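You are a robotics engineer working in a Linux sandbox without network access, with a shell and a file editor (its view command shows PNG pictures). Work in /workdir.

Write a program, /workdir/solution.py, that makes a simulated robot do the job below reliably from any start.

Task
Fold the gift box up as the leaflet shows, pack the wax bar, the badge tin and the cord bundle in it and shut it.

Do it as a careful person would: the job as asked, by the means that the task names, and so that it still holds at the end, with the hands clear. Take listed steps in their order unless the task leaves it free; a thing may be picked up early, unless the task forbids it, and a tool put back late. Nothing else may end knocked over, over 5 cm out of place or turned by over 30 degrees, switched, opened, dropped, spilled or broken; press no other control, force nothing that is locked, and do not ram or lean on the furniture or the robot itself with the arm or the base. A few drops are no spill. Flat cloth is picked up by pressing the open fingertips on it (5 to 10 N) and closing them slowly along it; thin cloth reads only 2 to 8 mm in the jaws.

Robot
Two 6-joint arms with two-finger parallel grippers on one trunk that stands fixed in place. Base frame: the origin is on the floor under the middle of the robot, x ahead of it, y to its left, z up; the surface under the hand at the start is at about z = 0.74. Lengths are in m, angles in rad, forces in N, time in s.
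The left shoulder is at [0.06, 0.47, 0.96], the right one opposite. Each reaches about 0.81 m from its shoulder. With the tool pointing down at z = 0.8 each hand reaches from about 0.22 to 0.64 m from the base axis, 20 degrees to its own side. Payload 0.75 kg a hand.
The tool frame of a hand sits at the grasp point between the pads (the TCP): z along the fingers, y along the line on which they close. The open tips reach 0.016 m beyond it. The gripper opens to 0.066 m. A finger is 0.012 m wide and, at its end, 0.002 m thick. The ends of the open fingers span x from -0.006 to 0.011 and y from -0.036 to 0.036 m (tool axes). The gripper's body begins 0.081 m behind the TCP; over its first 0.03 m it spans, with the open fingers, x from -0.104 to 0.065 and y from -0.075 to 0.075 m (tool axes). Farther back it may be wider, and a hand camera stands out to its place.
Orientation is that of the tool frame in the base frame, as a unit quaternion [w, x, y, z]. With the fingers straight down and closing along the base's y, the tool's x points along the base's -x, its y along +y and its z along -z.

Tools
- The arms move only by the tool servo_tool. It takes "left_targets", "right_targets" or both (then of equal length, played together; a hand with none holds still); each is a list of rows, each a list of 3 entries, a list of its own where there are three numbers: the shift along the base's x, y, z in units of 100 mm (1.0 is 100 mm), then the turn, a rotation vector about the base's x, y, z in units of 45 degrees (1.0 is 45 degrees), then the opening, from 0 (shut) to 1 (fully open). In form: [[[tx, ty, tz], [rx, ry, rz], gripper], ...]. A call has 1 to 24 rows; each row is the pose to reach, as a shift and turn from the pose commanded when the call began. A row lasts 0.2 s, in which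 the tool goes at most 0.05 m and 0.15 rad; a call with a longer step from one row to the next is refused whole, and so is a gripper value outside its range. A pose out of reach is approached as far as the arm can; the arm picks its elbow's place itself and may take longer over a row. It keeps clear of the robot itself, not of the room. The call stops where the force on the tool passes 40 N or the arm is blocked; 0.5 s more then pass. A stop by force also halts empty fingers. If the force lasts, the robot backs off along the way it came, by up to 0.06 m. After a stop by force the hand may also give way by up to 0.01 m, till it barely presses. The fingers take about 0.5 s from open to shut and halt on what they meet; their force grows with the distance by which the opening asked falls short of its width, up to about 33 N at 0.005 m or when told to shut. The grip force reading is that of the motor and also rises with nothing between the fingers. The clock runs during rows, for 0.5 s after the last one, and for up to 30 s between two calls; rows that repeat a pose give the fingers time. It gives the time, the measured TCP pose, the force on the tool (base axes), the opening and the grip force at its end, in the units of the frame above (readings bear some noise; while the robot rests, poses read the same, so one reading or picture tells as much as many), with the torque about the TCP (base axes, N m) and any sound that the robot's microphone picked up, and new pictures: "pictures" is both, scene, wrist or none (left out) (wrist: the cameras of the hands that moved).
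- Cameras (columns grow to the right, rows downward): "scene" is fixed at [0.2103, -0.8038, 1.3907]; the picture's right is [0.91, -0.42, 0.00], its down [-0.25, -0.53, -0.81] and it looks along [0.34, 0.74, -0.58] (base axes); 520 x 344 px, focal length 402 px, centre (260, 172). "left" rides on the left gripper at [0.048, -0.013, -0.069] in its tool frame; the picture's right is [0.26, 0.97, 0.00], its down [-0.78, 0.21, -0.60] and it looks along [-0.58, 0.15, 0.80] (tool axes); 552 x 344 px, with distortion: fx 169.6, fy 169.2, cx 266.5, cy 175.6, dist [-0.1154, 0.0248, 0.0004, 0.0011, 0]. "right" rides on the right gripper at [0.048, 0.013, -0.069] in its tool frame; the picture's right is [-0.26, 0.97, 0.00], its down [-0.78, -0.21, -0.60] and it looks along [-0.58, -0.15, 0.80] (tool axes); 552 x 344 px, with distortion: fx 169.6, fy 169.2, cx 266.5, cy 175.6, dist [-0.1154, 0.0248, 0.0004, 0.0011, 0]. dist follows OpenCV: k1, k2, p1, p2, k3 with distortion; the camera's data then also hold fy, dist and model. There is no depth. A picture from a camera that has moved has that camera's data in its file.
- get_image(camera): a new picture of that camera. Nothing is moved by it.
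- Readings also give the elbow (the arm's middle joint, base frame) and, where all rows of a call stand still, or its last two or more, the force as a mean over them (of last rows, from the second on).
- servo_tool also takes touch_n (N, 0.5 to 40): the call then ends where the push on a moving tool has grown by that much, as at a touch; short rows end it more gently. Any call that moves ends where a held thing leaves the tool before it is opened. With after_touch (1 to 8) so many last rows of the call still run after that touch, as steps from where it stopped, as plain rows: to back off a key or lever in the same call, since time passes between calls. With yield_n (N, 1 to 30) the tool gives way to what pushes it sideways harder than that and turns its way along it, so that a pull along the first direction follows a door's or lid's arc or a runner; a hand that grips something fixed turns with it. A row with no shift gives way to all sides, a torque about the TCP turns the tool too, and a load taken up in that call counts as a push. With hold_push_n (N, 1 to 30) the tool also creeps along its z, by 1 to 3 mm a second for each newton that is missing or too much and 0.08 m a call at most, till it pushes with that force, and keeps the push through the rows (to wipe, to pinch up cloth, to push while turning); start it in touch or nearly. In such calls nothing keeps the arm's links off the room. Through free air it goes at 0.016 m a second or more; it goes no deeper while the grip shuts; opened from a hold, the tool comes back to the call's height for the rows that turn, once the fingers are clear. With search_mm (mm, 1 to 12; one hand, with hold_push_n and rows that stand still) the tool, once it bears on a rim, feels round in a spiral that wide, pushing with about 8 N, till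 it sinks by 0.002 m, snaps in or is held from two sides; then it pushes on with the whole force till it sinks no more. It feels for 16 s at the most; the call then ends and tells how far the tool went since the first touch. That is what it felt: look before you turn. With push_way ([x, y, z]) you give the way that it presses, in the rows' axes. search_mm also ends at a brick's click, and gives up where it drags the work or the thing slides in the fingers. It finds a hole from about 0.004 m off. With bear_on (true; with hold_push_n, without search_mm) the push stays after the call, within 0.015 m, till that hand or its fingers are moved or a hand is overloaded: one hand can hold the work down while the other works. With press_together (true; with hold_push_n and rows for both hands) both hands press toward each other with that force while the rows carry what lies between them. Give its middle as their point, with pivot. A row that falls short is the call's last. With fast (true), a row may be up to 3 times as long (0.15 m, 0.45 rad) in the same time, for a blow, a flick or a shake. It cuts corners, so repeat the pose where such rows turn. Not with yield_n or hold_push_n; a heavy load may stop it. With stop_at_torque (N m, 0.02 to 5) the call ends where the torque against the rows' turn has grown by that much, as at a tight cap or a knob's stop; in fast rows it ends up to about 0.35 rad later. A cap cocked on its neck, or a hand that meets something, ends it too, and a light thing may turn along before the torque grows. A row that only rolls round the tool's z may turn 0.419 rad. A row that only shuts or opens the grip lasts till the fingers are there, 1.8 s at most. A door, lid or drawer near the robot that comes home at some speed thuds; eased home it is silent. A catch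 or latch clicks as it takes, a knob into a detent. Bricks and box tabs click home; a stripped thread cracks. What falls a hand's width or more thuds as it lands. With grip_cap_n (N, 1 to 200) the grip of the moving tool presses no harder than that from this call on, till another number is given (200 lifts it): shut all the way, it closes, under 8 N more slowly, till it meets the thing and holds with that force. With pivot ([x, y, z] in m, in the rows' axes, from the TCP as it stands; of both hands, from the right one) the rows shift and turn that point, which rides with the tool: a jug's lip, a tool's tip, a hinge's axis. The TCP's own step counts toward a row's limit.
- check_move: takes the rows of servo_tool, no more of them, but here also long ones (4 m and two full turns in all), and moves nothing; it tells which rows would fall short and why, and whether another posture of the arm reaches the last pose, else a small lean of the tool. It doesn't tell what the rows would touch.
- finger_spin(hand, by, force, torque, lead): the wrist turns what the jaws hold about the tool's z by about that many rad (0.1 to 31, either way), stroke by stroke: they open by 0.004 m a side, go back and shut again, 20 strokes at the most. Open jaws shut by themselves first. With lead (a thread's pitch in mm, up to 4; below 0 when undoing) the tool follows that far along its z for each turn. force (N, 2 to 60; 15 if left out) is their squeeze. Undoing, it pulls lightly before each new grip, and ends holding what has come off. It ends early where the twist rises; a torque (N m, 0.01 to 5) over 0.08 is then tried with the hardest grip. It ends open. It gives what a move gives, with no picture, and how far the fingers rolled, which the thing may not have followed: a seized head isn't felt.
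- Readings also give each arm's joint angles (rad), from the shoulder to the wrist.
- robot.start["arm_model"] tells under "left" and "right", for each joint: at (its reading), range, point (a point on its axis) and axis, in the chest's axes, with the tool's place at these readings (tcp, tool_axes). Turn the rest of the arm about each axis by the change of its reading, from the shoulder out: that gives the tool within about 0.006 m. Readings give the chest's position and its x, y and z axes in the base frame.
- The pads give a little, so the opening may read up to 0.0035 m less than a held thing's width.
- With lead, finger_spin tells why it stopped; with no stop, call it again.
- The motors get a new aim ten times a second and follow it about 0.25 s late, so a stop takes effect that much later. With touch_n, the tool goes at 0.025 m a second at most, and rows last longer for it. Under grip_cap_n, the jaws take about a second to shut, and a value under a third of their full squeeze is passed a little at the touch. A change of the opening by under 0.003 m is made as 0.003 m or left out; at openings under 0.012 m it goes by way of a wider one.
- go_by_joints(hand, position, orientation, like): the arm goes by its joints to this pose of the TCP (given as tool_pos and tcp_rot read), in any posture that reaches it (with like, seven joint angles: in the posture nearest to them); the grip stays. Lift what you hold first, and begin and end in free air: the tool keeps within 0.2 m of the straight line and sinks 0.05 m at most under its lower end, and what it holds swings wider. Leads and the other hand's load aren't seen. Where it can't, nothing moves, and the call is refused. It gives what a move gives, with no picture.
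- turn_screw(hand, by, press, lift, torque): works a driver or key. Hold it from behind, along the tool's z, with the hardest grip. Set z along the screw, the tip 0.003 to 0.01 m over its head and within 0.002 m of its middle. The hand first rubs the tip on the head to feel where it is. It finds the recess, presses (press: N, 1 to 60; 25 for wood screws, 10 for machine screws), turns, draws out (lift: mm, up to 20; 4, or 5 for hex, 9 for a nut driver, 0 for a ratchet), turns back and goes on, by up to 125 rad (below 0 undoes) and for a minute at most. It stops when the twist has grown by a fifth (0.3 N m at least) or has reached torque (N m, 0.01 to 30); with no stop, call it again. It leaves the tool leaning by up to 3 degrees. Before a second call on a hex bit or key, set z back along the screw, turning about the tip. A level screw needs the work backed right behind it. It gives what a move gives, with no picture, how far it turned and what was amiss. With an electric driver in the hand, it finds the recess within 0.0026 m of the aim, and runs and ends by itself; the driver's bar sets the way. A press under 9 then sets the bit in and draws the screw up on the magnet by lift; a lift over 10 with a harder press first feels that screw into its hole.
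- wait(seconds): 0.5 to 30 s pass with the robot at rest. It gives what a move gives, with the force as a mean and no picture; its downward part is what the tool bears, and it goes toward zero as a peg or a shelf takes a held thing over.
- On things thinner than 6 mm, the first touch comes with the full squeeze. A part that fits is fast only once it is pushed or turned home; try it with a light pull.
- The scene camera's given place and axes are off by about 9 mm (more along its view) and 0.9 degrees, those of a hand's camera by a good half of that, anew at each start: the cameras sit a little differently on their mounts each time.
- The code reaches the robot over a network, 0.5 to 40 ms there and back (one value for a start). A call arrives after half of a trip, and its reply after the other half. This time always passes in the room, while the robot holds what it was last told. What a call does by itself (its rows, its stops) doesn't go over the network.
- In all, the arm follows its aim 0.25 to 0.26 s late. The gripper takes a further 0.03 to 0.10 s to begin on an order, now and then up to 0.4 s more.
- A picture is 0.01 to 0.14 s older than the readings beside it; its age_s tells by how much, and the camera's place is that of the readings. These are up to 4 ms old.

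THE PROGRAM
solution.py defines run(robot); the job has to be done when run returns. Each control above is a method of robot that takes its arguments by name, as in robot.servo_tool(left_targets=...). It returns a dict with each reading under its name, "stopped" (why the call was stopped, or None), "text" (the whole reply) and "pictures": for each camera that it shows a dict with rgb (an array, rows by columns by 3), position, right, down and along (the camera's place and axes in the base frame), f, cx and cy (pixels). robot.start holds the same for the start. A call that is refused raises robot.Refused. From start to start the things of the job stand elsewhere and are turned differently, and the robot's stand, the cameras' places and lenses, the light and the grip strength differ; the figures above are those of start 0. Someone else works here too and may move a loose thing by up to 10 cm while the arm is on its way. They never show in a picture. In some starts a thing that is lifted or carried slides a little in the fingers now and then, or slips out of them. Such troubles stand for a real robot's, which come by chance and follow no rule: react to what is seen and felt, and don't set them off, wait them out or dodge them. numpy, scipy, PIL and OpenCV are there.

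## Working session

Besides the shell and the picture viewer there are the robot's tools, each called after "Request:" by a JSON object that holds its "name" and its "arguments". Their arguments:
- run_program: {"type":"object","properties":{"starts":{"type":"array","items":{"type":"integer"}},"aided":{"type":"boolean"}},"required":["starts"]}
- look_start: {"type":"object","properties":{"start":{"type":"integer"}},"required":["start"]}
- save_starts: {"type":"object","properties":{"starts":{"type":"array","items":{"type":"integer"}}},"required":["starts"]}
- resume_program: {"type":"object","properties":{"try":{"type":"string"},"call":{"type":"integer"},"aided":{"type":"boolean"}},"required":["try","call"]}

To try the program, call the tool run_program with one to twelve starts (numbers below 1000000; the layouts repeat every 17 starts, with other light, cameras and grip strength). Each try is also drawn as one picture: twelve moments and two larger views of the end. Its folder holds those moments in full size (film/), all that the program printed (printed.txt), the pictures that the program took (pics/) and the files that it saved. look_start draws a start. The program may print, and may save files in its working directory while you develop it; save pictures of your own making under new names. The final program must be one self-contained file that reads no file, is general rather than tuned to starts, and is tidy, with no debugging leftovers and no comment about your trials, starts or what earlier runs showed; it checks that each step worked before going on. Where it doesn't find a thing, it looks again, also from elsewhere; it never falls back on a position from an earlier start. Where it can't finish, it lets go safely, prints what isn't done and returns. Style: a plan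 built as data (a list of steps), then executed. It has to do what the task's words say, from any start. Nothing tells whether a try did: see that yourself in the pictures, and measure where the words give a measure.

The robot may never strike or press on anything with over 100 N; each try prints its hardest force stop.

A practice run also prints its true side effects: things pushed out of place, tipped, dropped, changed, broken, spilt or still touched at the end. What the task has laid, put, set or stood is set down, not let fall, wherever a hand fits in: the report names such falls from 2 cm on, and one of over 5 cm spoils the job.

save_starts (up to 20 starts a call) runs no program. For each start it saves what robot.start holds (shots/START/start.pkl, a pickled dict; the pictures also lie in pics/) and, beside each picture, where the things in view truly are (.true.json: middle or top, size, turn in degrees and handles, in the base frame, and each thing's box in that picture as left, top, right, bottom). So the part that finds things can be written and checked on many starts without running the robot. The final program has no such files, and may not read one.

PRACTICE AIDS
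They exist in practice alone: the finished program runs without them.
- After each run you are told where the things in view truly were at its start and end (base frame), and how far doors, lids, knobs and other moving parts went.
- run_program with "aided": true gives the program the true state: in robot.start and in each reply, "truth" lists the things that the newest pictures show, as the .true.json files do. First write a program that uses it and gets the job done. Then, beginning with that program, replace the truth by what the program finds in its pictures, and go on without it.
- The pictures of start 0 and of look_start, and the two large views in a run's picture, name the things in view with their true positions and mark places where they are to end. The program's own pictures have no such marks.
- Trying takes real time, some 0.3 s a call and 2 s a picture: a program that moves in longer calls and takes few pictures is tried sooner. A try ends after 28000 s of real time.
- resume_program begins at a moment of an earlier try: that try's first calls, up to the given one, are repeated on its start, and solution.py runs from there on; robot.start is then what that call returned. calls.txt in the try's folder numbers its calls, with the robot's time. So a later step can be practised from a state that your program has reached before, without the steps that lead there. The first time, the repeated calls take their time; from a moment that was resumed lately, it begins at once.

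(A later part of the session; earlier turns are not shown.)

```bash
cd /workdir && cat src/g_job.py
```

```text
# ---------------------------------------------------------------- the job

# A flap's length from its crease to its free edge, and the moment (N mm) that presses it nearly flat.
FLAPS = {'side': (51.0, 650), 'inner': (55.0, 0), 'flap': (43.0, 380), 'wing': (43.0, 380)}
LATCHED = {'front': 90, 'rim': 80, 'inner': 99, 'front ear+': 90, 'front ear-': 90, 'side+': 89.5, 'side-': 89.5}
SIDES = ('side+', 'side-')
PINCHED_TO, MOST_LEAN = 134, 41  # leaning any farther, the hand would meet the wall opposite
STAND_X, LEAFLET_X, STAND_TOP = 185.0, 680.0, 865.0  # the free table lies between the robot's stand and the leaflet
TURNING_PLACE = flat_pose(510, -450, 90)
MIDDLE = flat_pose(340, 0, 180)  # where both hands reach the box
UPRIGHT_REACH, LEANING_REACH = 570.0, 730.0  # from a shoulder, with the fingers straight down and slanted
HANDOVER = (385.0, 35.0)
SLOTS = ((445, 320), (545, 320), (520, 220), (505, 135), (590, 310), (560, 230))
PACKING, SHUTTING = flat_pose(322, 40, 180), flat_pose(345, -30, 180)
SEATS = {BAR.name: (12, -31, 0), TIN.name: (36, 30, 0), CORD.name: (-24, 33, 90)}  # in the box frame
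ITEM_GRIP = grip_pose((0, 0, 4), Y)


def cosd(angle):
    return np.cos(np.radians(angle))


def sind(angle):
    return np.sin(np.radians(angle))


def set_of(bend):
    """The angle that a crease keeps after it has been held bent."""
    return max(0.62 * (bend - 8), 0)


HAND_BODY = np.array(corners((-28, 28), (-75, 0, 75), (-72, -95)) + corners((65,), (-30, 30), (-60, -88))
                     + corners((-104,), (-28, 28), (-80, -130)) + corners((-35, 35), (-35, 35), (-130, -180, -230)))


def room(side, poses):
    """How freely (about degrees) a hand takes these poses, for its joints, the stand and the leaflet."""
    body = np.vstack([apply(tool, HAND_BODY) for tool in poses])
    stand = np.maximum(body[:, 0] - STAND_X, body[:, 2] - STAND_TOP).min()
    leaflet = np.min(LEAFLET_X + 0.35 * (body[:, 2] - TABLE_Z) - body[:, 0])
    return min(ease(side, poses), stand / 2, leaflet / 2)


def clearance(poses, other):
    """About how far a hand in these poses stays from the other hand."""
    body = np.vstack([apply(tool, HAND_BODY) for tool in poses])
    return np.linalg.norm(body[:, None] - apply(other, HAND_BODY), axis=2).min() - 25


def distance(arm, place):
    return np.linalg.norm((place[:3, 3] - shoulder_of(arm.side))[:2])


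def stretched(arm, point):
    """The tool with its tips at a point, slanted as much as the reach demands."""
    back = (shoulder_of(arm.side) - point)[:2]
    return grip_pose(point, back, np.degrees(np.arcsin(np.clip((np.linalg.norm(back) - 560) / 225, 0, 0.75))), -90)


def nearer(place, by_right):
    """Where to slide a far item so that the left hand can take it."""
    shoulder = shoulder_of('left')[:2]
    return HANDOVER if by_right else shoulder + (UPRIGHT_REACH - 35) * unit(place[:2, 3] - shoulder)


def inner_wall(front, curl, radius, off=0.0):
    """A point of the inner wall's middle line, so far from its crease and so far off toward its outer face."""
    poses = panel_poses({'front': front, 'rim': curl / 2, 'inner': curl / 2})
    return apply(poses['inner'], (0, -INNER_Y - radius, CARD / 2 - off))


def front_shape(front, curl):
    return {'front': (front, 7 if front else 1), 'rim': (curl / 2, 2), 'inner': (curl / 2, 7)}


def lid_shape(back, lid, flap, spread):
    ear = (np.interp(back, (60, 88), (85, 90)), 2)
    return {'back': (back, spread if back < 80 else 2), 'lid': (lid, spread), 'flap': (flap, spread), 'back ear+': ear, 'back ear-': ear}


class Flap:
    """Tool poses, in the box frame, for raising a flap that lies on the table."""

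    def __init__(self, crease, roll):
        panel = PANELS['rim' if crease == 'inner' else crease]
        self.crease, self.point, self.way, self.roll = crease, panel.point, panel.way, roll
        self.length, self.moment = FLAPS[crease.rstrip('+-')]
        self.grip = self.pinch(24, 90)

    def at(self, out, height):
        return self.point + out * self.way + (height - CARD / 2) * Z

    def by_outer_tip(self, out, height, lean, opening):
        return grip_pose(self.at(out, height), -self.way, lean, self.roll, -opening / 2)

    def by_inner_tip(self, inset, height, lean, opening):
        return grip_pose(self.at(-inset, CARD + height + 2.2 * max(sind(lean), 0)), -self.way, lean, self.roll, opening / 2)

    def pinch(self, radius, angle):
        return grip_pose(self.at(radius * cosd(angle), CARD / 2 + radius * sind(angle)), -self.way, min(angle - 90, MOST_LEAN), self.roll)

    def pressing(self, radius, angle, lean, opening):
        """With the outer fingertip on the flap's outer face."""
        out, height = rot(Z, angle)[:2, :2] @ (radius, -CARD / 2)
        return self.by_outer_tip(out, CARD / 2 + height, lean, opening)

    def sweep(self):
        return [self.by_inner_tip(15, 0, 40, OPEN)] + [self.pinch(self.length - 10, angle) for angle in range(135, 44, -15)]

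    def levering(self, inset, lean, rest):
        """With the inner tip on the blank and the flap's edge on the outer finger: the flap's angle and the opening."""
        lead = np.degrees(np.arcsin(sind(rest) + (CARD / 2 + inset * sind(lean)) / self.length))
        return lean + lead, inset * cosd(lean) + self.length * cosd(lead)


class Job:
    def __init__(self, robot):
        self.robot = robot
        self.arms = {side: Arm(robot, side) for side in ('right', 'left')}
        self.first = [Picture(name, robot.start['pictures'][name], self.arms[name].joints if name in self.arms else None)
                      for name in ('scene', 'right', 'left')]
        self.estimate = Estimate({p.name: fit_mount(p.name, [(p, self.arms[p.name].opening)])[0] for p in self.first[1:]})
        self.near = self.far = None  # the box's sides, as they first lie to the robot
        self.places, self.packed, self.held = {}, set(), None
        self.shapes = [{}]  # what the box may have sprung to, unseen
        for arm in self.arms.values():
            arm.estimate = self.estimate
            arm.synchronise()

    @property
    def box(self):
        return self.estimate.box

    @property
    def angles(self):
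        return self.estimate.angles

    @property
    def right(self):
        return self.arms['right']

    @property
    def left(self):
        return self.arms['left']

    def other(self, arm):
        return self.left if arm is self.right else self.right

    # ------------------------------------------------------------ looking

    def take_in(self, pictures):
        """Update the estimate; gives how well the pictures agree with it (above 0: well enough)."""
        scores = [self.estimate.update(picture) for picture in pictures]
        return sum(score if score > 0 else 4 * score for score in scores)

    def refind(self, pictures, shift, turn):
        """Search the pictures for the box, in any of its likely shapes and within so much of where it was."""
        estimate = self.estimate
        x, P = estimate.x.copy(), estimate.P.copy()
        best = (0, x, P)
        for shape in self.shapes:
            estimate.x, estimate.P = x.copy(), P.copy()
            estimate.expect(shape)
            shaped = estimate.x, estimate.P
            for place in [estimate.box] + estimate.search(pictures, shift, turn)[:3]:
                estimate.x, estimate.P = map(np.copy, shaped)
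                estimate.expect_box(place, 15, 5)
                best = max(best, (self.take_in(pictures), estimate.x, estimate.P), key=lambda found: found[0])
        score, estimate.x, estimate.P = best
        return score > 0

    def recognise(self, arm):
        """Find the box and its shape afresh, if need be from higher up."""
        for attempt in range(4):
            for crease in self.estimate.loose:
                self.estimate.expect_crease(crease, self.angles[crease], max(self.estimate.spread(crease), 3 + 2 * attempt))
            if self.refind(arm.pictures('both'), 140, 36):
                return
            arm.travel(grip_pose(tip_of(arm.aim) * (1, 1, 0) + (-20 * attempt, 0, TABLE_Z + 150), Y))
        raise Trouble('the box is not to be seen')

    def glance(self, arm, which='wrist'):
        """Bring the estimate up to date, if the pictures show the box as expected."""
        self.estimate.loosen()
        return self.take_in(arm.pictures(which)) > 0

    def look(self, arm, which='wrist'):
        if not self.glance(arm, which):
            self.recognise(arm)

    def find_box(self):
        """Find the flat blank in the first pictures, or else from above the table's middle."""
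        pictures = self.first
        for y in (-150, -330, 0, None):
            self.estimate.expect_box(flat_pose(450, -150, 0), 15, 5)
            if self.refind(pictures, 220, 180):
                self.near, self.far = '+-' if self.box[0, 0] < 0 else '-+'
                return
            if y is not None:
                self.make_way(self.right)
                self.right.travel(grip_pose((400, y, TABLE_Z + 190), Y), OPEN, 150)
                pictures = self.right.pictures('both')
        raise Trouble('the box is not to be seen')

    def park(self, arm):
        """Take a hand out to its own side."""
        rest = grip_pose((330, 380 if arm.side == 'left' else -380, TABLE_Z + 170), Y)
        if np.linalg.norm(tip_of(arm.aim) - tip_of(rest)) > 5:
            arm.travel(rest, OPEN, 150)

    def make_way(self, arm):
        self.park(self.other(arm))

    def easiest(self, arm, options, poses):
        """The option whose poses suit the arm best."""
        def merit(option):
            run = poses(option)
            q = joints_for(arm.side, run[0])
            free = min(room(arm.side, run), clearance(run, self.other(arm).aim) / 2, 15)
            return free - (9 if q is None else np.abs(q - arm.aim_joints).max() / 60)
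        return max(options, key=merit)

    # ------------------------------------------------------------ moving the box

    def freedom(self, crease, box):
        """How freely the right hand can work a crease with the box at a place."""
        return max(room('right', [box @ tool for tool in Flap(crease, roll).sweep()]) for roll in (0, 180))

    def place_for(self, crease, yaws):
        """A place for the box, clear of the other things, at which the right hand can work this crease freely."""
        def merit(box):
            spread = apply(box, card)
            border = min(spread[:, 0].min() - STAND_X, LEAFLET_X - spread[:, 0].max(), spread[:, 1].min() + 830) / 2 + 10
            way = np.linalg.norm((box - self.box)[:2, 3]) + 3 * abs(wrap(yaw_of(box) - yaw_of(self.box)))
            return min(self.freedom(crease, box), border, 18) - way / 100 - max(spread[:, 1].max() - clear_to, 0) / 10
        card = card_points(self.angles)[::4]
        clear_to = max(min(place[1, 3] for place in self.places.values()) - 90, -80)
        hinge = inv(pose(p=PANELS[crease].point * (1, 1, 0)))
        places = [flat_pose(x, y, yaw) @ hinge for x in (365, 385, 405) for y in range(-560, -230, 45) for yaw in yaws]
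        return max(places, key=merit)

    def drag_box(self, arm, target):
        """Slide the box a stretch toward a place, with the fingertips pressed on its floor or its lid."""
        def on_card(height):
            return grip_pose(apply(self.box, (0, spot, CARD + height)), Y)
        spot = min((205,) if self.packed else (0, 205),
                   key=lambda y: abs(np.linalg.norm(apply(self.box, (0, y, 0)) - shoulder_of(arm.side)) - 450))
        arm.travel(on_card(70), OPEN, 70)
        self.look(arm)
        arm.follow(Stop(on_card(55)), Stop(on_card(6)))
        arm.press(on_card(0), 15)
        shift = (target - self.box)[:3, 3] * (1, 1, 0)
        shift = unit(shift) * min(np.linalg.norm(shift), 140)
        arm.follow(Stop(push=arm.push + 8 * unit(shift)), Stop(pose(p=shift + 6 * unit(shift)) @ arm.aim), speed=12)
        self.estimate.expect_box(pose(p=shift) @ self.box, 14, 4)
        arm.follow(Stop(arm.tool, push=NO_PUSH), Stop(raised(arm.tool, 75)))
        self.look(arm, 'both')

    def carry_box(self, arm, wall, places):
        """Slide the box through some places by one of its standing walls."""
        arm.travel(raised(self.box @ wall.grip, 55), 50, 75)
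        self.look(arm)
        arm.follow(Stop(self.box @ wall.grip))
        arm.follow(Stop(opening=0), grip_cap_n=200)
        if 0.5 < arm.opening < 9:
            arm.follow(*(Stop(box @ wall.grip) for box in places), speed=16, turn=3)
            self.estimate.expect_box(places[-1], 6, 3)
        arm.follow(Stop(opening=50), Stop(), Stop(raised(arm.aim, 55)))
        self.look(arm, 'both')

    def move_box(self, place):
        """One move of the box toward a place: by a side wall if the hand can, else by its floor or lid."""
        def grips(wall):
            return [blend(a, b, t, NOUGHT) @ wall.grip for a, b in zip((self.box, *path), path) for t in (0, 0.5, 1)]
        arm = self.right
        self.make_way(arm)
        walls = [Flap(side, roll) for side in SIDES if self.angles[side] > 70 for roll in (0, 180)]
        shift, turn = apart(place, self.box)
        handy = flat_pose(np.clip(place[0, 3], 350, 420), min(place[1, 3], -150), yaw_of(place))
        paths = [[TURNING_PLACE, place], [TURNING_PLACE, handy], [TURNING_PLACE]] if turn > 100 else [[place]]
        if turn <= 100 and (shift > 90 or turn > 5):
            paths += [[blend(self.box, place, 0.5, NOUGHT)]] * (shift > 90) + [[handy], [blend(self.box, handy, 0.5, NOUGHT)]] * (turn > 5)
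        for path in paths if walls else ():
            wall = self.easiest(arm, walls, grips)
            if room(arm.side, grips(wall)) > 0:
                return self.carry_box(arm, wall, path)
        self.drag_box(arm, handy if walls and turn > 5 else place)

    def bring_box(self, place):
        """Move the box to a place, unless it is about there."""
        for _ in range(8):
            shift, turn = apart(place, self.box)
            if shift < 20 and turn < 6:
                return
            self.move_box(place)
        raise Trouble('the box does not move')

    def present(self, crease, yaws):
        """Move the box till the right hand can work a crease freely; gives the number of moves."""
        for moves in range(8):
            free = self.freedom(crease, self.box)
            if free > 12:
                return moves
            place = self.place_for(crease, yaws or [yaw_of(self.box)])
            if free > max(self.freedom(crease, place) - 5, 3):
                return moves
            self.move_box(place)
        raise Trouble('the box does not move')

    # ------------------------------------------------------------ folding

    def doubt(self, *creases):
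        """Have the next look measure these creases afresh."""
        for crease in creases:
            if abs(self.angles[crease]) > 3:
                self.estimate.expect_crease(crease, self.angles[crease], 7)

    def look_at_flap(self, arm, flap):
        """Measure a flap: a standing one from inside, where its edge shows against the table."""
        out = -50 if self.angles[flap.crease] > 55 else flap.length - 10
        arm.travel(self.box @ flap.by_outer_tip(out, 80, 0, OPEN), OPEN, 70)
        self.doubt(flap.crease)
        self.look(arm)
        return self.angles[flap.crease]

    def pry(self, arm, flap, rest, leans=(11, 19, 27, 35)):
        """Lift a low flap: one fingertip holds the blank down while the other finger levers the edge up."""
        def fork(lean, opening=OPEN, height=0):
            return self.box @ flap.by_inner_tip(inset, height, lean, opening)

        def lever(lean):
            span = flap.levering(inset, lean, rest)[1]
            return Stop(fork(lean, span), span - 11)

        def level_by_feel():
            for lean in np.arange(-3.4, -0.9, 0.4):
                arm.follow(Stop(fork(lean)))
                if arm.moment @ self.box[:3, :3] @ np.cross(flap.way, Z) < -0.33:
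                    return lean
        flat = rest < 12
        inset, first = min(OPEN - flap.length * cosd(rest) - (3 if flat else 5), 17), -3.8 if flat else 0
        arm.follow(Stop(fork(first, height=45), OPEN), Stop(fork(first, height=10 + rest / 2)))
        self.look(arm)
        arm.approach(fork(first, height=25), fork(first, height=4), 1.6)
        arm.press(fork(first, height=1.4 * flat), 24)
        inset = (flap.point - apply(inv(self.box), tip_of(arm.tool))) @ flap.way + OPEN / 2
        level, reached = level_by_feel() if flat else first, 0
        if level is not None:
            arm.bear(25)
            arm.follow(lever(level), Stop(), Stop(), Stop(), grip_cap_n=15)
            for last, lean in zip((level, *leans), leans):
                if arm.grip < 5:
                    break
                arm.follow(*map(lever, np.linspace(last, lean, 4)[1:]), turn=1.3)
                arm.bear(25)
                if arm.grip >= 5:
                    reached = flap.levering(inset, lean, rest)[0]
                    arm.wait(8 if lean == leans[-1] else 3)
            arm.follow(Stop(opening=min(arm.opening + 3, OPEN), push=0.5 * arm.push), Stop(), grip_cap_n=200)
        arm.follow(Stop(push=NO_PUSH), Stop(raised(arm.aim, 4), OPEN), Stop(), Stop(raised(arm.aim, 60)))
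        return reached

    def bend(self, arm, flap, rest, angle):
        """Pinch a flap that stands a little off the table and bend it up, long enough for the crease to set."""
        out, height = flap.length * cosd(rest), flap.length * sind(rest)
        depth, first = min((height - 4) / sind(50), flap.length - 26), max(rest + 8, 45)
        tip, radius = (out - depth * cosd(50), height - depth * sind(50)), flap.length - depth
        entry = [self.box @ flap.by_outer_tip(*place, -45, 44) for place in ((out + 12, 55), (out + 8, tip[1]), tip)]
        arm.follow(Stop(entry[0], 44))
        arm.follow(*map(Stop, entry[1:]), speed=8)
        arm.follow(Stop(self.box @ flap.pinch(radius, first), 14), Stop(opening=0), Stop(), Stop(), speed=4, grip_cap_n=200)
        reached = 0
        if 0.5 < arm.opening < 9:
            arm.follow(*(Stop(self.box @ flap.pinch(radius + 3, a), push=(45 - a) / 15 * Z) for a in np.linspace(first, 90, 4)), turn=2.2)
            if 0.5 < arm.opening < 4.5:
                reached = angle
                arm.follow(*(Stop(self.box @ flap.pinch(radius + 3, a), push=-7 * Z) for a in np.linspace(90, angle, 4)[1:]), turn=2.2)
                arm.wait(6)
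                arm.follow(*(Stop(self.box @ flap.pinch(radius + 3, a), push=-3 * Z) for a in np.linspace(angle, angle - 45, 4)[1:]))
        arm.follow(Stop(opening=40, push=NO_PUSH), Stop(), Stop(raised(arm.aim, 55)))
        return reached

    def squash(self, arm, flap, rest, angle):
        """Pinch a standing flap by its edge, swing it over, press it down with the outer fingertip and let it up."""
        def pressing(bend, lean, opening, moment):
            way = unit(cosd(bend) * Z - 0.55 * sind(bend) * self.box[:3, :3] @ flap.way)
            return Stop(self.box @ flap.pressing(radius, bend, lean, opening), opening, moment / radius * way)
        radius, first = flap.length - 11, np.clip(rest, 65, 95)
        arm.follow(Stop(self.box @ flap.pinch(flap.length + 25, first), 40), Stop(self.box @ flap.pinch(radius, first)), speed=12)
        arm.follow(Stop(opening=0), Stop(), Stop(), grip_cap_n=200)
        if 0.5 < arm.opening < 9:
            arm.follow(*(Stop(self.box @ flap.pinch(radius, a), push=-7 * Z) for a in np.linspace(first, PINCHED_TO, 6)[1:]), turn=2.2)
        held = 0.5 < arm.opening < 4.5
        if held:
            arm.follow(Stop(push=pressing(PINCHED_TO, 0, 0, 450).push), Stop(), pressing(137, 33, 12, 450), pressing(144, 22, 16, 450), turn=2)
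            arm.follow(pressing(151, 12, 22, (450 + flap.moment) / 2), pressing(angle, 2, 28, flap.moment), turn=1.5)
            for _ in range(2):
                arm.follow(Stop(push=arm.push - np.clip(-2 * arm.lag[2], 0, np.clip(29 - arm.force[2], 0, 6)) * Z))
                arm.wait(4)
            arm.follow(*(pressing(a, 0, 28, m) for a, m in ((140, 220), (120, 50), (100, 0), (90, 0))), speed=4)
        arm.follow(Stop(opening=40, push=NO_PUSH), Stop(), Stop(raised(arm.aim, 50)))
        return angle * held

    def fold(self, crease, wanted, angle, yaws=()):
        """Stand up a flap that lies on the table by bending it to an angle, till it stays at the wanted one."""
        arm = self.right
        self.make_way(arm)
        for attempt in range(16):
            if self.angles[crease] < min(wanted, 80):
                self.present(crease, yaws)
            flap = self.easiest(arm, [Flap(crease, roll) for roll in (0, 180)], lambda f: [self.box @ t for t in f.sweep()])
            rest = self.look_at_flap(arm, flap)
            if rest >= wanted:
                return
            if self.present(crease, yaws):
                continue
            if rest > 58:
                bent = self.squash(arm, flap, rest, angle + 4 * (rest > 80))
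                wanted -= 1.5 * (bent > 0)
            elif rest > 28 - attempt:
                bent = self.bend(arm, flap, rest, min(angle, 120))
            else:
                bent = self.pry(arm, flap, max(rest, 0), (11, 19, 27, 35) if rest < 12 else (10, 19, 28))
            self.estimate.expect_box(pose(p=-8 * (bent > 90) * self.box[:3, :3] @ flap.way) @ self.box, 9, 3)
            self.estimate.expect_crease(crease, max(set_of(bent), rest), 7)
            for ear in (name for name, panel in PANELS.items() if panel.parent == crease and bent > PINCHED_TO):
                self.estimate.expect_crease(ear, -20, 5.5)
        raise Trouble(f'the {crease} does not stay up')

    def fold_sides(self):
        """Stand both sides up, then see that neither was knocked back."""
        for wanted in (89.5, 85):
            self.fold('side' + self.near, wanted, 157)
            self.fold('side' + self.far, wanted, 157, (150, 165))

    def fold_wings(self):
        for wanted in (88.5, 85):
            for wing in ('wing-', 'wing+'):
                self.fold(wing, wanted, 156, (180,))
```

```bash
cd /workdir && cat src/h_job.py
```

```text
    def hold_down(self, arm, y, force):
        """Set a hand's open fingertips on the blank's middle line, its camera toward the tray, and bear on them."""
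        def on_card(height):
            return self.box @ grip_pose((0, y, CARD + height), np.sign(-y) * -X)
        if not arm.push.any():
            arm.travel(on_card(70), OPEN, 90)
            self.look(arm)
            arm.follow(Stop(on_card(25)), Stop(on_card(6)))
            arm.press(on_card(0), force)

    def turn_ear(self, arm, ear):
        """Pinch an ear from above and swing it inward, long enough for its crease to set."""
        sx, sy = np.sign(PANELS[ear].point[:2])

        def pinch(roll, angle, height=0, out=0):
            hinge = vec(sx * HALF_W, sy * EAR_Y, 0)
            grip = grip_pose(hinge + (sx * out, sy * 36, 30 + height), X, 0, roll)
            return self.box @ turn_about(hinge, Z, sx * sy * angle) @ grip
        rest = self.angles[ear]
        angles = np.linspace(rest, 143, 9)
        roll = self.easiest(arm, (0, 180), lambda r: [pinch(r, a) for a in angles])
        arm.travel(pinch(roll, rest, 50), 40, 80)
        self.doubt(ear)
        self.look(arm)
        before, rest = self.box, self.angles[ear]
        angles = np.linspace(rest, 143, 9)
        arm.follow(Stop(pinch(roll, rest, 30, 5)), Stop(pinch(roll, rest, 0, 3)), speed=12)
        arm.follow(Stop(pinch(roll, rest), 0), Stop(), Stop(), grip_cap_n=200)
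        held = 0.5 < arm.opening < 9
        if held:
            arm.follow(*(Stop(pinch(roll, a)) for a in angles[1:]), turn=3.2)
            arm.wait(8)
            held = 0.5 < arm.opening < 9
            arm.follow(*(Stop(pinch(roll, a)) for a in np.linspace(143, 84, 4)[1:]))
        arm.follow(Stop(opening=26), Stop(), Stop(raised(arm.aim, 55)))
        self.estimate.expect_box(before, 4, 3)
        if held:
            self.estimate.expect_crease(ear, set_of(143), 5)
        self.look(arm, 'both')
        if held:
            slip = sx * sy * wrap(yaw_of(self.box) - yaw_of(before))
            self.estimate.expect_crease(ear, min(self.angles[ear], set_of(143 - slip)), 3)

    def tuck_ears(self, end):
        """Swing both ears of the back or the front inward while the other hand holds the blank."""
        arm, holder, spot = (self.right, self.left, -160) if end == 'back' else (self.left, self.right, 210)
        ears = [ear for ear in (end + ' ear+', end + ' ear-') if self.angles[ear] < 68]
        self.bring_box(MIDDLE)
        self.park(arm)
        self.hold_down(holder, spot, 16)
        for ear in ears * 2:
            if self.angles[ear] < 68:
                self.turn_ear(arm, ear)
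        holder.lift_off()
        if any(self.angles[ear] < 68 for ear in ears):
            raise Trouble(f'the {end} ears do not stay in')

    # ------------------------------------------------------------ the front wall

    @property
    def front(self):
        """The front wall's angle, and how far the rim and the inner wall are curled over together."""
        return self.angles['front'], self.angles['rim'] + self.angles['inner']

    def inner_flap(self):
        return self.easiest(self.left, [Flap('inner', roll) for roll in (0, 180)],
                            lambda flap: [self.box @ flap.pinch(24, angle) for angle in (130, 90, 45)])

    def start_front(self):
        """Lift the inner wall's edge off the table, while the ears still leave room for the hand."""
        arm = self.left
        self.make_way(arm)
        flap = self.inner_flap()
        for _ in range(5):
            self.look_at_flap(arm, flap)
            if sum(self.front) > 11:
                return
            reached = self.pry(arm, flap, 0, (11, 19, 27, 35, 42))
            self.estimate.expect_box(self.box, 6, 2)
            self.estimate.expect(front_shape(0, 2 * set_of(reached / 2)))
        raise Trouble('the inner wall does not come up')

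    def pull_up(self, arm, flap):
        """Pinch the inner wall and pull the front wall upright with it, long enough for its crease to set."""
        def pinch(front, curl):
            return self.box @ grip_pose(inner_wall(front, curl, 48 - depth), Y, front + curl - 90, flap.roll)
        front, curl = self.front
        first = max(front + curl, 45)
        edge, along = inner_wall(front, curl, 48), vec(0, -cosd(first + 5), sind(first + 5))
        depth = min((edge[2] - 4) / along[2], 24)
        tip = edge - depth * along
        entry = [self.box @ grip_pose(point, Y, first - 90, flap.roll, -22) for point in
                 (edge + (0, -12, 35), (0, edge[1] - 8, tip[2]), tip)]
        arm.follow(Stop(entry[0], 44))
        arm.follow(*map(Stop, entry[1:]), speed=8)
        arm.follow(Stop(pinch(front, first - front), 14), Stop(opening=0), Stop(), Stop(), speed=4)
        if 0.5 < arm.opening < 9:
            for a, b in ((front, max(front, 25)), (max(front, 25), 60), (60, 90)):
                arm.follow(*(Stop(pinch(angle, 45 - angle / 5), push=-5 * Z) for angle in np.linspace(a, b, 4)[1:]), turn=2.0)
            arm.wait(10)
            arm.follow(Stop(pinch(72, 22), push=NO_PUSH), Stop(pinch(55, 18)))
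        arm.follow(Stop(opening=40), Stop(), Stop(raised(arm.aim, 50)))

    def raise_front(self):
        arm, flap = self.left, self.inner_flap()
        self.hold_down(self.right, 215, 20)
        self.shapes = [front_shape(front, 17) for front in (set_of(90), 25, 0)]
        for _ in range(4):
            if self.front[0] > 35:
                return
            self.look_at_flap(arm, flap)
            self.pull_up(arm, flap)
            self.recognise(arm)
        raise Trouble('the front wall does not stay up')

    def roll_over(self, arm, flap):
        """Roll the inner wall over the ears with one fingertip and squeeze it home; False if no tab clicked."""
        def stop(front, curl, off=0, load=1):
            tip = inner_wall(front, curl, 38, CARD / 2 + off)
            lean = np.interp(curl, (70, 172), (32, 0))
            span = (tip[1] + HALF_D + CARD / 2) / cosd(lean)
            opening = min(span + np.interp(curl, (60, 100, 140), (40, 0, -3)), OPEN) if curl > 60 else OPEN
            normal = unit(inner_wall(front, curl, 38, 0) - tip)
            push = np.interp(front + curl, (75, 125, 180, 230, 270), (0, 6, 7, 3, 0)) * normal
            push -= np.interp(curl, (90, 140), (0, 8)) * Z
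            return Stop(self.box @ grip_pose(tip, Y, -lean, flap.roll, opening / 2 + 1), opening, load * push)
        front, curl = self.front
        start, heard = stop(front, curl, 14), arm.clicks
        arm.travel(raised(start.pose, 30), OPEN, 110)
        arm.follow(start, speed=10)
        path = [(front, curl)] + [(90, angle) for angle in range(30, 181, 15) if angle > curl + 5]
        for a, b in zip(path, path[1:]):
            arm.follow(*(stop(*state) for state in np.linspace(a, b, 4)), speed=2.0)
        arm.follow(Stop(opening=0), Stop(), Stop(), Stop(), grip_cap_n=200)
        arm.follow(Stop(push=-25 * Z), Stop(), Stop())
        for squeeze in (24, 18, 14, 11, 8, 6):  # as the squeeze eases, the tabs slide back over their slots
            if arm.clicks < heard + 2:
                arm.follow(Stop(), Stop(), Stop(), grip_cap_n=squeeze)
                arm.wait(1)
        arm.follow(Stop(push=NO_PUSH), Stop(opening=16), Stop(), Stop(), grip_cap_n=200)
        if arm.clicks == heard:
            arm.follow(*(stop(90, angle, 2, 0) for angle in range(165, 89, -15)), speed=5)
        arm.follow(Stop(raised(arm.aim, 45), 30), Stop(raised(arm.aim, 95), OPEN), speed=12)
        return arm.clicks > heard

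    def latch_front(self):
        arm, flap = self.left, self.inner_flap()
        self.hold_down(self.right, 215, 20)
        self.shapes = [{crease: (angle, 1) for crease, angle in LATCHED.items()}]
        self.shapes += [front_shape(set_of(90), curl) for curl in (110, 80, 50, 20)]
        for _ in range(4):
            clicked = self.roll_over(arm, flap)
            self.recognise(arm)
            if clicked and self.front[0] > 80:
                self.estimate.lock(LATCHED)
                return self.right.lift_off()
        raise Trouble('the tabs do not click home')

    # ------------------------------------------------------------ the things to pack

    def spot(self, item, pictures, floor=TABLE_Z):
        """Note where the pictures show an item best; gives by how much its outline missed."""
        found = [item.locate(picture, self.estimate.camera(picture), floor) for picture in pictures]
        found = [(miss + 3 * (picture.name == 'scene'), place) for picture, (place, miss) in zip(pictures, found)]
        miss, place = min(found, key=lambda fit: fit[0])
        if miss < 30:
            self.places[item.name] = place
        return miss

    def search_for(self, item):
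        """Look for an item from high above the table, with one hand after the other."""
        for side, x, y in (('left', 420, 250), ('left', 420, 80), ('right', 420, -110), ('right', 420, -330)):
            arm = self.arms[side]
            self.make_way(arm)
            arm.travel(grip_pose((x, y, TABLE_Z + 190), Y), OPEN, 150)
            if self.spot(item, arm.pictures('both')) < 12:
                return
        raise Trouble(f'the {item.name} is not to be seen')

    def sight(self, arm, item):
        """Hover over an item till the hand's camera shows it whole; False if it lies out of this hand's reach."""
        for attempt in range(5):
            before = self.places[item.name]
            if distance(arm, before) > LEANING_REACH:
                return False
            arm.travel(stretched(arm, before[:3, 3] + (85 + 15 * attempt) * Z), OPEN, 85)
            miss = self.spot(item, arm.pictures('both' if attempt else 'wrist'))
            if miss < 3 + attempt and np.linalg.norm((self.places[item.name] - before)[:3, 3]) < 40:
                return True
            if miss >= 30 and attempt:
                self.search_for(item)
                self.make_way(arm)
        raise Trouble(f'the {item.name} is not to be made out')

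    def drag_item(self, arm, item, goal):
        """Slide an item with the shut fingertips pressed on its top."""
        start = self.places[item.name][:3, 3]
        path = [start + t * (vec(*goal, TABLE_Z) - start) for t in np.linspace(0, 1, 6)]
        arm.follow(Stop(stretched(arm, start + 50 * Z), 0), Stop(stretched(arm, start + 26 * Z)))
        arm.press(stretched(arm, start + 19 * Z), 9)
        arm.follow(*(Stop(stretched(arm, point + 19 * Z)) for point in path), speed=10, turn=2.5)
        arm.follow(Stop(arm.tool, push=NO_PUSH), Stop(raised(arm.tool, 60)))
        self.places[item.name] = flat_pose(*tip_of(arm.tool)[:2], yaw_of(self.places[item.name]))

    def draw_near(self, item):
        """Get an item under the left hand, within its reach from straight above."""
        for _ in range(7):
            place = self.places[item.name]
            far = distance(self.left, place) > max(distance(self.right, place), LEANING_REACH - 30)
            arm = self.right if far else self.left
            self.make_way(arm)
            if not self.sight(arm, item):
                continue
            if arm is self.left and distance(arm, self.places[item.name]) < UPRIGHT_REACH:
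                return
            self.drag_item(arm, item, nearer(self.places[item.name], far))
        raise Trouble(f'the {item.name} stays out of reach')

    def pick(self, item):
        """Take an item up with the left hand."""
        arm = self.left
        for _ in range(4):
            self.draw_near(item)
            grips = item.grips(self.places[item.name])
            grip = self.easiest(arm, grips, lambda tool: [raised(tool, 60), tool])
            arm.travel(raised(grip, 60), OPEN, 60)
            if self.spot(item, arm.pictures()) > 7:
                continue
            grips = item.grips(self.places[item.name])
            seen = min(grips, key=lambda tool: np.linalg.norm(rotvec(tool @ inv(grip))))
            if np.linalg.norm((seen - grip)[:3, 3]) > 25 or np.linalg.norm(rotvec(seen @ inv(grip))) > 30:
                continue
            arm.follow(Stop(raised(seen, 30)), Stop(seen), speed=9)
            if tip_of(arm.tool)[2] < tip_of(seen)[2] + 6:
                arm.follow(Stop(opening=0), Stop(), grip_cap_n=20)
                if self.holds(item):
                    self.held = item
                    return
            arm.follow(Stop(opening=OPEN), Stop(), Stop(raised(arm.aim, 70)))
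        raise Trouble(f'the {item.name} could not be taken up')

    def holds(self, item):
        return abs(self.left.opening + 1.5 - item.width) < 6 and self.left.grip > 6

    def set_down(self, item, place):
        """Carry the held item low over the table to a place, lower it and let go; False if it left the fingers."""
        arm = self.left
        grip = self.easiest(arm, item.grips(place, 180), lambda tool: [raised(tool, 60), tool])
        arm.travel(raised(grip, 30), None, 34)
        return self.lower(item, grip, 12)

    def lower(self, item, grip, slack):
        arm = self.left
        kept = self.holds(item)
        if kept:
            arm.follow(Stop(raised(grip, 6)), Stop(grip, push=-2 * Z), speed=8)
            self.places[item.name] = grip @ inv(ITEM_GRIP)
        arm.follow(Stop(opening=item.width + slack), Stop(), Stop(), Stop(raised(arm.aim, 70), push=NO_PUSH))
        self.held = None
        return kept

    def find_items(self):
        for item in ITEMS:
            if self.spot(item, self.first) >= 12:
                self.search_for(item)

    def clear_away(self):
        """Move the items to the left, out of the way of the folding and within the left hand's reach."""
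        for item in sorted(ITEMS, key=lambda item: distance(self.left, self.places[item.name])):
            others = [self.places[other.name] for other in ITEMS if other is not item]
            taken = [place[:2, 3] for place in others]
            taken += [nearer(place, False) for place in others if UPRIGHT_REACH < distance(self.left, place) < LEANING_REACH]
            slot = max(SLOTS, key=lambda xy: min(np.linalg.norm(np.subtract(taken, xy), axis=1).min(), 100))
            for _ in range(4):
                self.pick(item)
                if self.set_down(item, flat_pose(*slot, 90)):
                    break
            else:
                raise Trouble(f'the {item.name} keeps slipping')
```

```bash
cd /workdir && cat src/i_job.py src/z_plan.py
```

```text
    def put_in(self, item):
        """Carry the held item to the tray, lift it over the wall and set it on its seat."""
        def grips():
            return item.grips(self.box @ flat_pose(*SEATS[item.name], CARD), 180)
        arm = self.left
        grip = self.easiest(arm, grips(), lambda tool: [raised(tool, 60), tool])
        line = np.linspace(arm.aim[:3, 3], grip[:3, 3], 20)
        outside = line[PANELS['floor'].outside(apply(inv(self.box), line)[:, :2]) > 75]
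        if len(outside):
            arm.travel(raised(pose(grip[:3, :3], outside[-1]), 30), None, 34)
        self.look(arm, 'both')
        grip = min(grips(), key=lambda tool: np.linalg.norm(rotvec(tool @ inv(grip))))
        if self.holds(item):
            arm.travel(raised(grip, 61), None, 68)
        self.lower(item, grip, 6)

    def lies_inside(self, item):
        arm = self.left
        arm.travel(raised(arm.aim, TABLE_Z + 115 - tip_of(arm.aim)[2]), OPEN)
        if self.spot(item, arm.pictures('both'), TABLE_Z + CARD) >= 30:
            self.search_for(item)
        return PANELS['floor'].outside(apply(inv(self.box), self.places[item.name][:3, 3])[:2]) < -15

    def pack(self, item):
        for _ in range(5):
            self.pick(item)
            self.put_in(item)
            if self.lies_inside(item):
                return self.packed.add(item.name)
        raise Trouble(f'the {item.name} keeps slipping')

    # ------------------------------------------------------------ the lid

    def on_lid(self, tool, back, lid):
        """Where a pose on the flat lid gets to when the back wall and the lid are bent."""
        return self.box @ panel_poses({'back': back, 'lid': lid})['lid'] @ tool

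    def together(self, pairs):
        """Move both hands at once through pairs of stops that lie close together, left and right."""
        targets = {}
        for arm, stops in zip((self.left, self.right), zip(*pairs)):
            targets.update(arm.targets([arm.rows([stop], np.inf, np.inf)[-1] for stop in stops]))
        reply = self.robot.servo_tool(**targets, pictures='none')
        if self.left.halted(reply) | self.right.halted(reply):
            raise Trouble('the arms halted')

    def hold_tray(self):
        """Bear on the wax bar with the left hand, leaning away from the lid."""
        def on_bar(height):
            return self.box @ grip_pose((*SEATS[BAR.name][:2], CARD + 19 + height), -Y, 25, 90)
        arm = self.left
        if not arm.push.any():
            arm.travel(on_bar(60), 44, 85)
            self.look(arm)
            arm.follow(Stop(on_bar(30)), Stop(on_bar(6)))
            arm.press(on_bar(0), 13)

    def lift_lid(self):
        """Pinch a wing and lift the lid with it, long enough for the creases to keep it off the table."""
        def run(grip):
            return [self.on_lid(grip, angle, angle) for angle in np.linspace(0, 33, 7)]
        arm = self.right
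        grip = self.easiest(arm, [grip_pose((s * WING_X, 222, 22), Y, 35, roll) for s in (1, -1) for roll in (90, -90)], run)
        arm.travel(raised(run(grip)[0], 50), 40, 80)
        self.look(arm)
        arm.follow(Stop(raised(run(grip)[0], 30)), Stop(run(grip)[0]), speed=12)
        arm.follow(Stop(opening=0), Stop(), Stop(), grip_cap_n=200)
        if 0.5 < arm.opening < 9:
            arm.follow(*map(Stop, run(grip)[1:]), speed=10, turn=3)
            arm.wait(8)
            arm.follow(*map(Stop, run(grip)[:1:-1]), speed=14, turn=4)
        arm.follow(Stop(opening=40), Stop(), Stop(raised(arm.aim, 60)))
        self.shapes = [lid_shape(angle, angle, self.angles['flap'], 2.5) for angle in (11, 0)]
        self.recognise(arm)

    def behind_lid(self, total):
        """The open fingertips against the lid's outer face, with the back wall and the lid bent by so much in all."""
        lid = np.interp(total, (0, 78, 129, 180), (0, 39, 39, 90))
        spot = pose(p=(0, LID_Y + np.interp(total, (55, 100), (130, 95)), -4))
        lean = np.interp(total, (90, 170), (45, 28))
        return grip_pose(self.on_lid(spot, total - lid, lid)[:3, 3], self.box[:3, 1], lean, -90)

    def astride(self, lid, flap, off=0.0):
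        """The left fingers astride the lid's front corner: the lower tip so far off the flap, the upper over the lid."""
        spot = apply(panel_poses({'back': 90, 'lid': lid, 'flap': flap})['flap'], (0, FLAP_Y + 24, -off))
        opening = np.interp(flap, (80, 92, 105), (42, 35, 29))
        return Stop(self.box @ grip_pose(spot, -Y, 50, 0, opening / 2), opening)

    def atop(self, lid, lean, opening):
        """The left hand's upper fingertip on the lid, near its front edge."""
        spot = apply(panel_poses({'back': 90, 'lid': lid})['lid'], (0, FLAP_Y - 20, 0))
        return Stop(self.box @ grip_pose(spot, -Y, lean, 0, -opening / 2), opening)

    def swing_lid(self):
        """Swing the lid over the tray with the right hand; the left leaves the tray just in time."""
        arm = self.right
        start = self.behind_lid(7)
        back = pose(p=50 * self.box[:3, 1]) @ start
        arm.travel(raised(back, 50), OPEN, 130)
        arm.follow(Stop(back), Stop(start), speed=12)
        arm.follow(*(Stop(self.behind_lid(total)) for total in range(10, 116, 5)), speed=10)
        arm.wait(6)
        self.left.lift_off(50)
        self.left.follow(Stop(pose(p=-90 * self.box[:3, 1]) @ self.left.aim))
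        arm.follow(*(Stop(self.behind_lid(total)) for total in (125, 135, 145, 156)), speed=5)

    def tuck_flap(self):
        """The left hand takes the lid over by its flap and bends that in, while the right backs the box."""
        def behind_box(off):
            return self.box @ grip_pose((0, HALF_D + 5 + off, 39), Y, 45, -90)

        def squeeze(lid, flap, force):
            stop = self.astride(lid, flap)
            way = unit(apply(self.box, (0, HALF_D, WALL)) - tip_of(stop.pose))
            return stop._replace(push=force * way - 1.5 * Z), Stop(behind_box(0), push=-force * self.box[:3, 1])
        left, right = self.left, self.right
        left.travel(pose(p=-50 * self.box[:3, 1]) @ self.astride(62, 62).pose, 42, 90)
        self.estimate.expect(lid_shape(90, 62, self.angles['flap'], 3.5))
        self.estimate.expect_box(self.box, 5, 1)
        self.look(left, 'both')
        lid, rest = self.angles['lid'], self.angles['flap']
        if self.angles['back'] < 80:
            raise Trouble('the wings do not go in')
        left.follow(self.astride(lid, rest, 14), self.astride(lid, rest), squeeze(lid + 2, rest + 5, 2)[0], speed=6)
        right.follow(Stop(raised(right.aim, 20)), Stop(raised(behind_box(25), 60)), speed=14)
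        self.estimate.expect(lid_shape(89, lid + 2, rest + 5, 2))
        self.glance(right)
        right.follow(Stop(behind_box(15)), Stop(behind_box(1)), speed=10)
        self.together([squeeze(*state) for state in np.linspace((lid + 2, rest + 5, 2), (lid + 4, 112, 8), 24)])
        if (left.lag - right.lag) @ self.box[:3, 1] > 6:
            raise Trouble('the flap does not give')
        self.together([squeeze(angle, 112, 8) for angle in np.linspace(lid + 4, 79, 16)])
        self.together([squeeze(79, 112 - 7 * t, 8 - 5 * t) for t in np.linspace(0, 1, 5)])
        left.follow(*(self.atop(79, 50 - 30 * t, 29 + 21 * t)._replace(push=-3 * Z) for t in np.linspace(0, 1, 5)), turn=2.5)

    def press_lid(self):
        """Press the lid home, long enough for its creases to set."""
        left, right = self.left, self.right
        left.follow(*(self.atop(lid, 20, 50) for lid in (82, 86, 89)), speed=3)
        if left.lag[2] > -3:
            left.follow(self.atop(90, 20, 50)._replace(push=-9 * Z), speed=3)
            left.wait(12)
        right.follow(Stop(pose(p=40 * self.box[:3, 1]) @ right.aim, push=NO_PUSH))
        left.follow(Stop(push=NO_PUSH), Stop(raised(left.aim, 10)), speed=3)
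        left.follow(Stop(raised(left.aim, 130)), speed=12)

    def shut(self):
        """Shut the lid and see, with both hands off, that it stays shut."""
        for _ in range(5):
            total = self.angles['back'] + self.angles['lid']
            if total > 174 and self.angles['flap'] > 70:
                return
            if total < 14:
                self.bring_box(SHUTTING)
            if total < 115:
                self.hold_tray()
            if total < 14:
                self.lift_lid()
                continue
            flap = self.angles['flap']
            self.shapes = [lid_shape(89, 91, 88, 2), lid_shape(86, 82, 35, 4), lid_shape(86, 58, 40, 7),
                           lid_shape(87, 60, flap, 7), lid_shape(51, 45, flap, 7), lid_shape(30, 30, flap, 7)]
            self.swing_lid()
            self.tuck_flap()
            self.press_lid()
            self.park(self.right)
            self.left.wait(10)
            self.recognise(self.left)
        raise Trouble('the lid does not stay shut')

    # ------------------------------------------------------------ when a step goes wrong

    def let_go(self, arm):
        """Set down what a hand carries, ease its push and its grip, and lift it clear."""
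        arm.wait(0.5)
        arm.give_up_aim()
        if arm is self.left and self.held:
            self.held = None
            arm.follow(Stop(raised(arm.aim, min(TABLE_Z + 7 - tip_of(arm.aim)[2], 0)), 0), speed=8)
        arm.follow(Stop(opening=np.clip(arm.opening + 10, 24, OPEN)), Stop(), Stop(), grip_cap_n=200)
        arm.follow(Stop(raised(arm.aim, max(TABLE_Z + 130 - tip_of(arm.aim)[2], 0))), speed=12)

    def retire(self):
        """Take both hands away."""
        for action in (self.let_go, self.park):
            for arm in self.arms.values():
                with suppress(Trouble, self.robot.Refused):
                    action(arm)

    def carry_out(self, step):
        """Do a step; where it goes wrong, let go, look again and try once more."""
        self.shapes = [{}]
        for attempt in range(3):
            try:
                if attempt and self.near:
                    self.right.travel(grip_pose((*np.clip(self.box[:2, 3], (330, -450), (430, -120)), TABLE_Z + 230), Y), OPEN, 230)
                    self.recognise(self.right)
                step.action(self, *step.arguments)
                return True
            except (Trouble, self.robot.Refused) as trouble:
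                print(f'{step.what}: {trouble}')
                self.retire()
        return False


# ---------------------------------------------------------------- the plan

Step = namedtuple('Step', 'what action arguments', defaults=((),))

PLAN = [
    Step('find the box', Job.find_box),
    Step('find the things to pack', Job.find_items),
    Step('stand the sides up', Job.fold_sides),
    Step('move the things aside', Job.clear_away),
    Step('turn the back ears in', Job.tuck_ears, ('back',)),
    Step('lift the edge of the inner wall', Job.start_front),
    Step('turn the front ears in', Job.tuck_ears, ('front',)),
    Step('stand the front wall up', Job.raise_front),
    Step('roll the inner wall over till its tabs click', Job.latch_front),
    Step('stand the wings of the lid up', Job.fold_wings),
    Step('stand the flap of the lid up', Job.fold, ('flap', 55, 120, (180,))),
    Step('bring the box to the things', Job.bring_box, (PACKING,)),
    Step('pack the wax bar', Job.pack, (BAR,)),
    Step('pack the badge tin', Job.pack, (TIN,)),
    Step('pack the cord bundle', Job.pack, (CORD,)),
    Step('shut the lid', Job.shut),
]


def run(robot):
    job = Job(robot)
    for i, step in enumerate(PLAN):
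        if not job.carry_out(step):
            print('Not done: ' + '; '.join(step.what for step in PLAN[i:]))
            return
    job.retire()
    print('The box is folded, packed and shut.')
```

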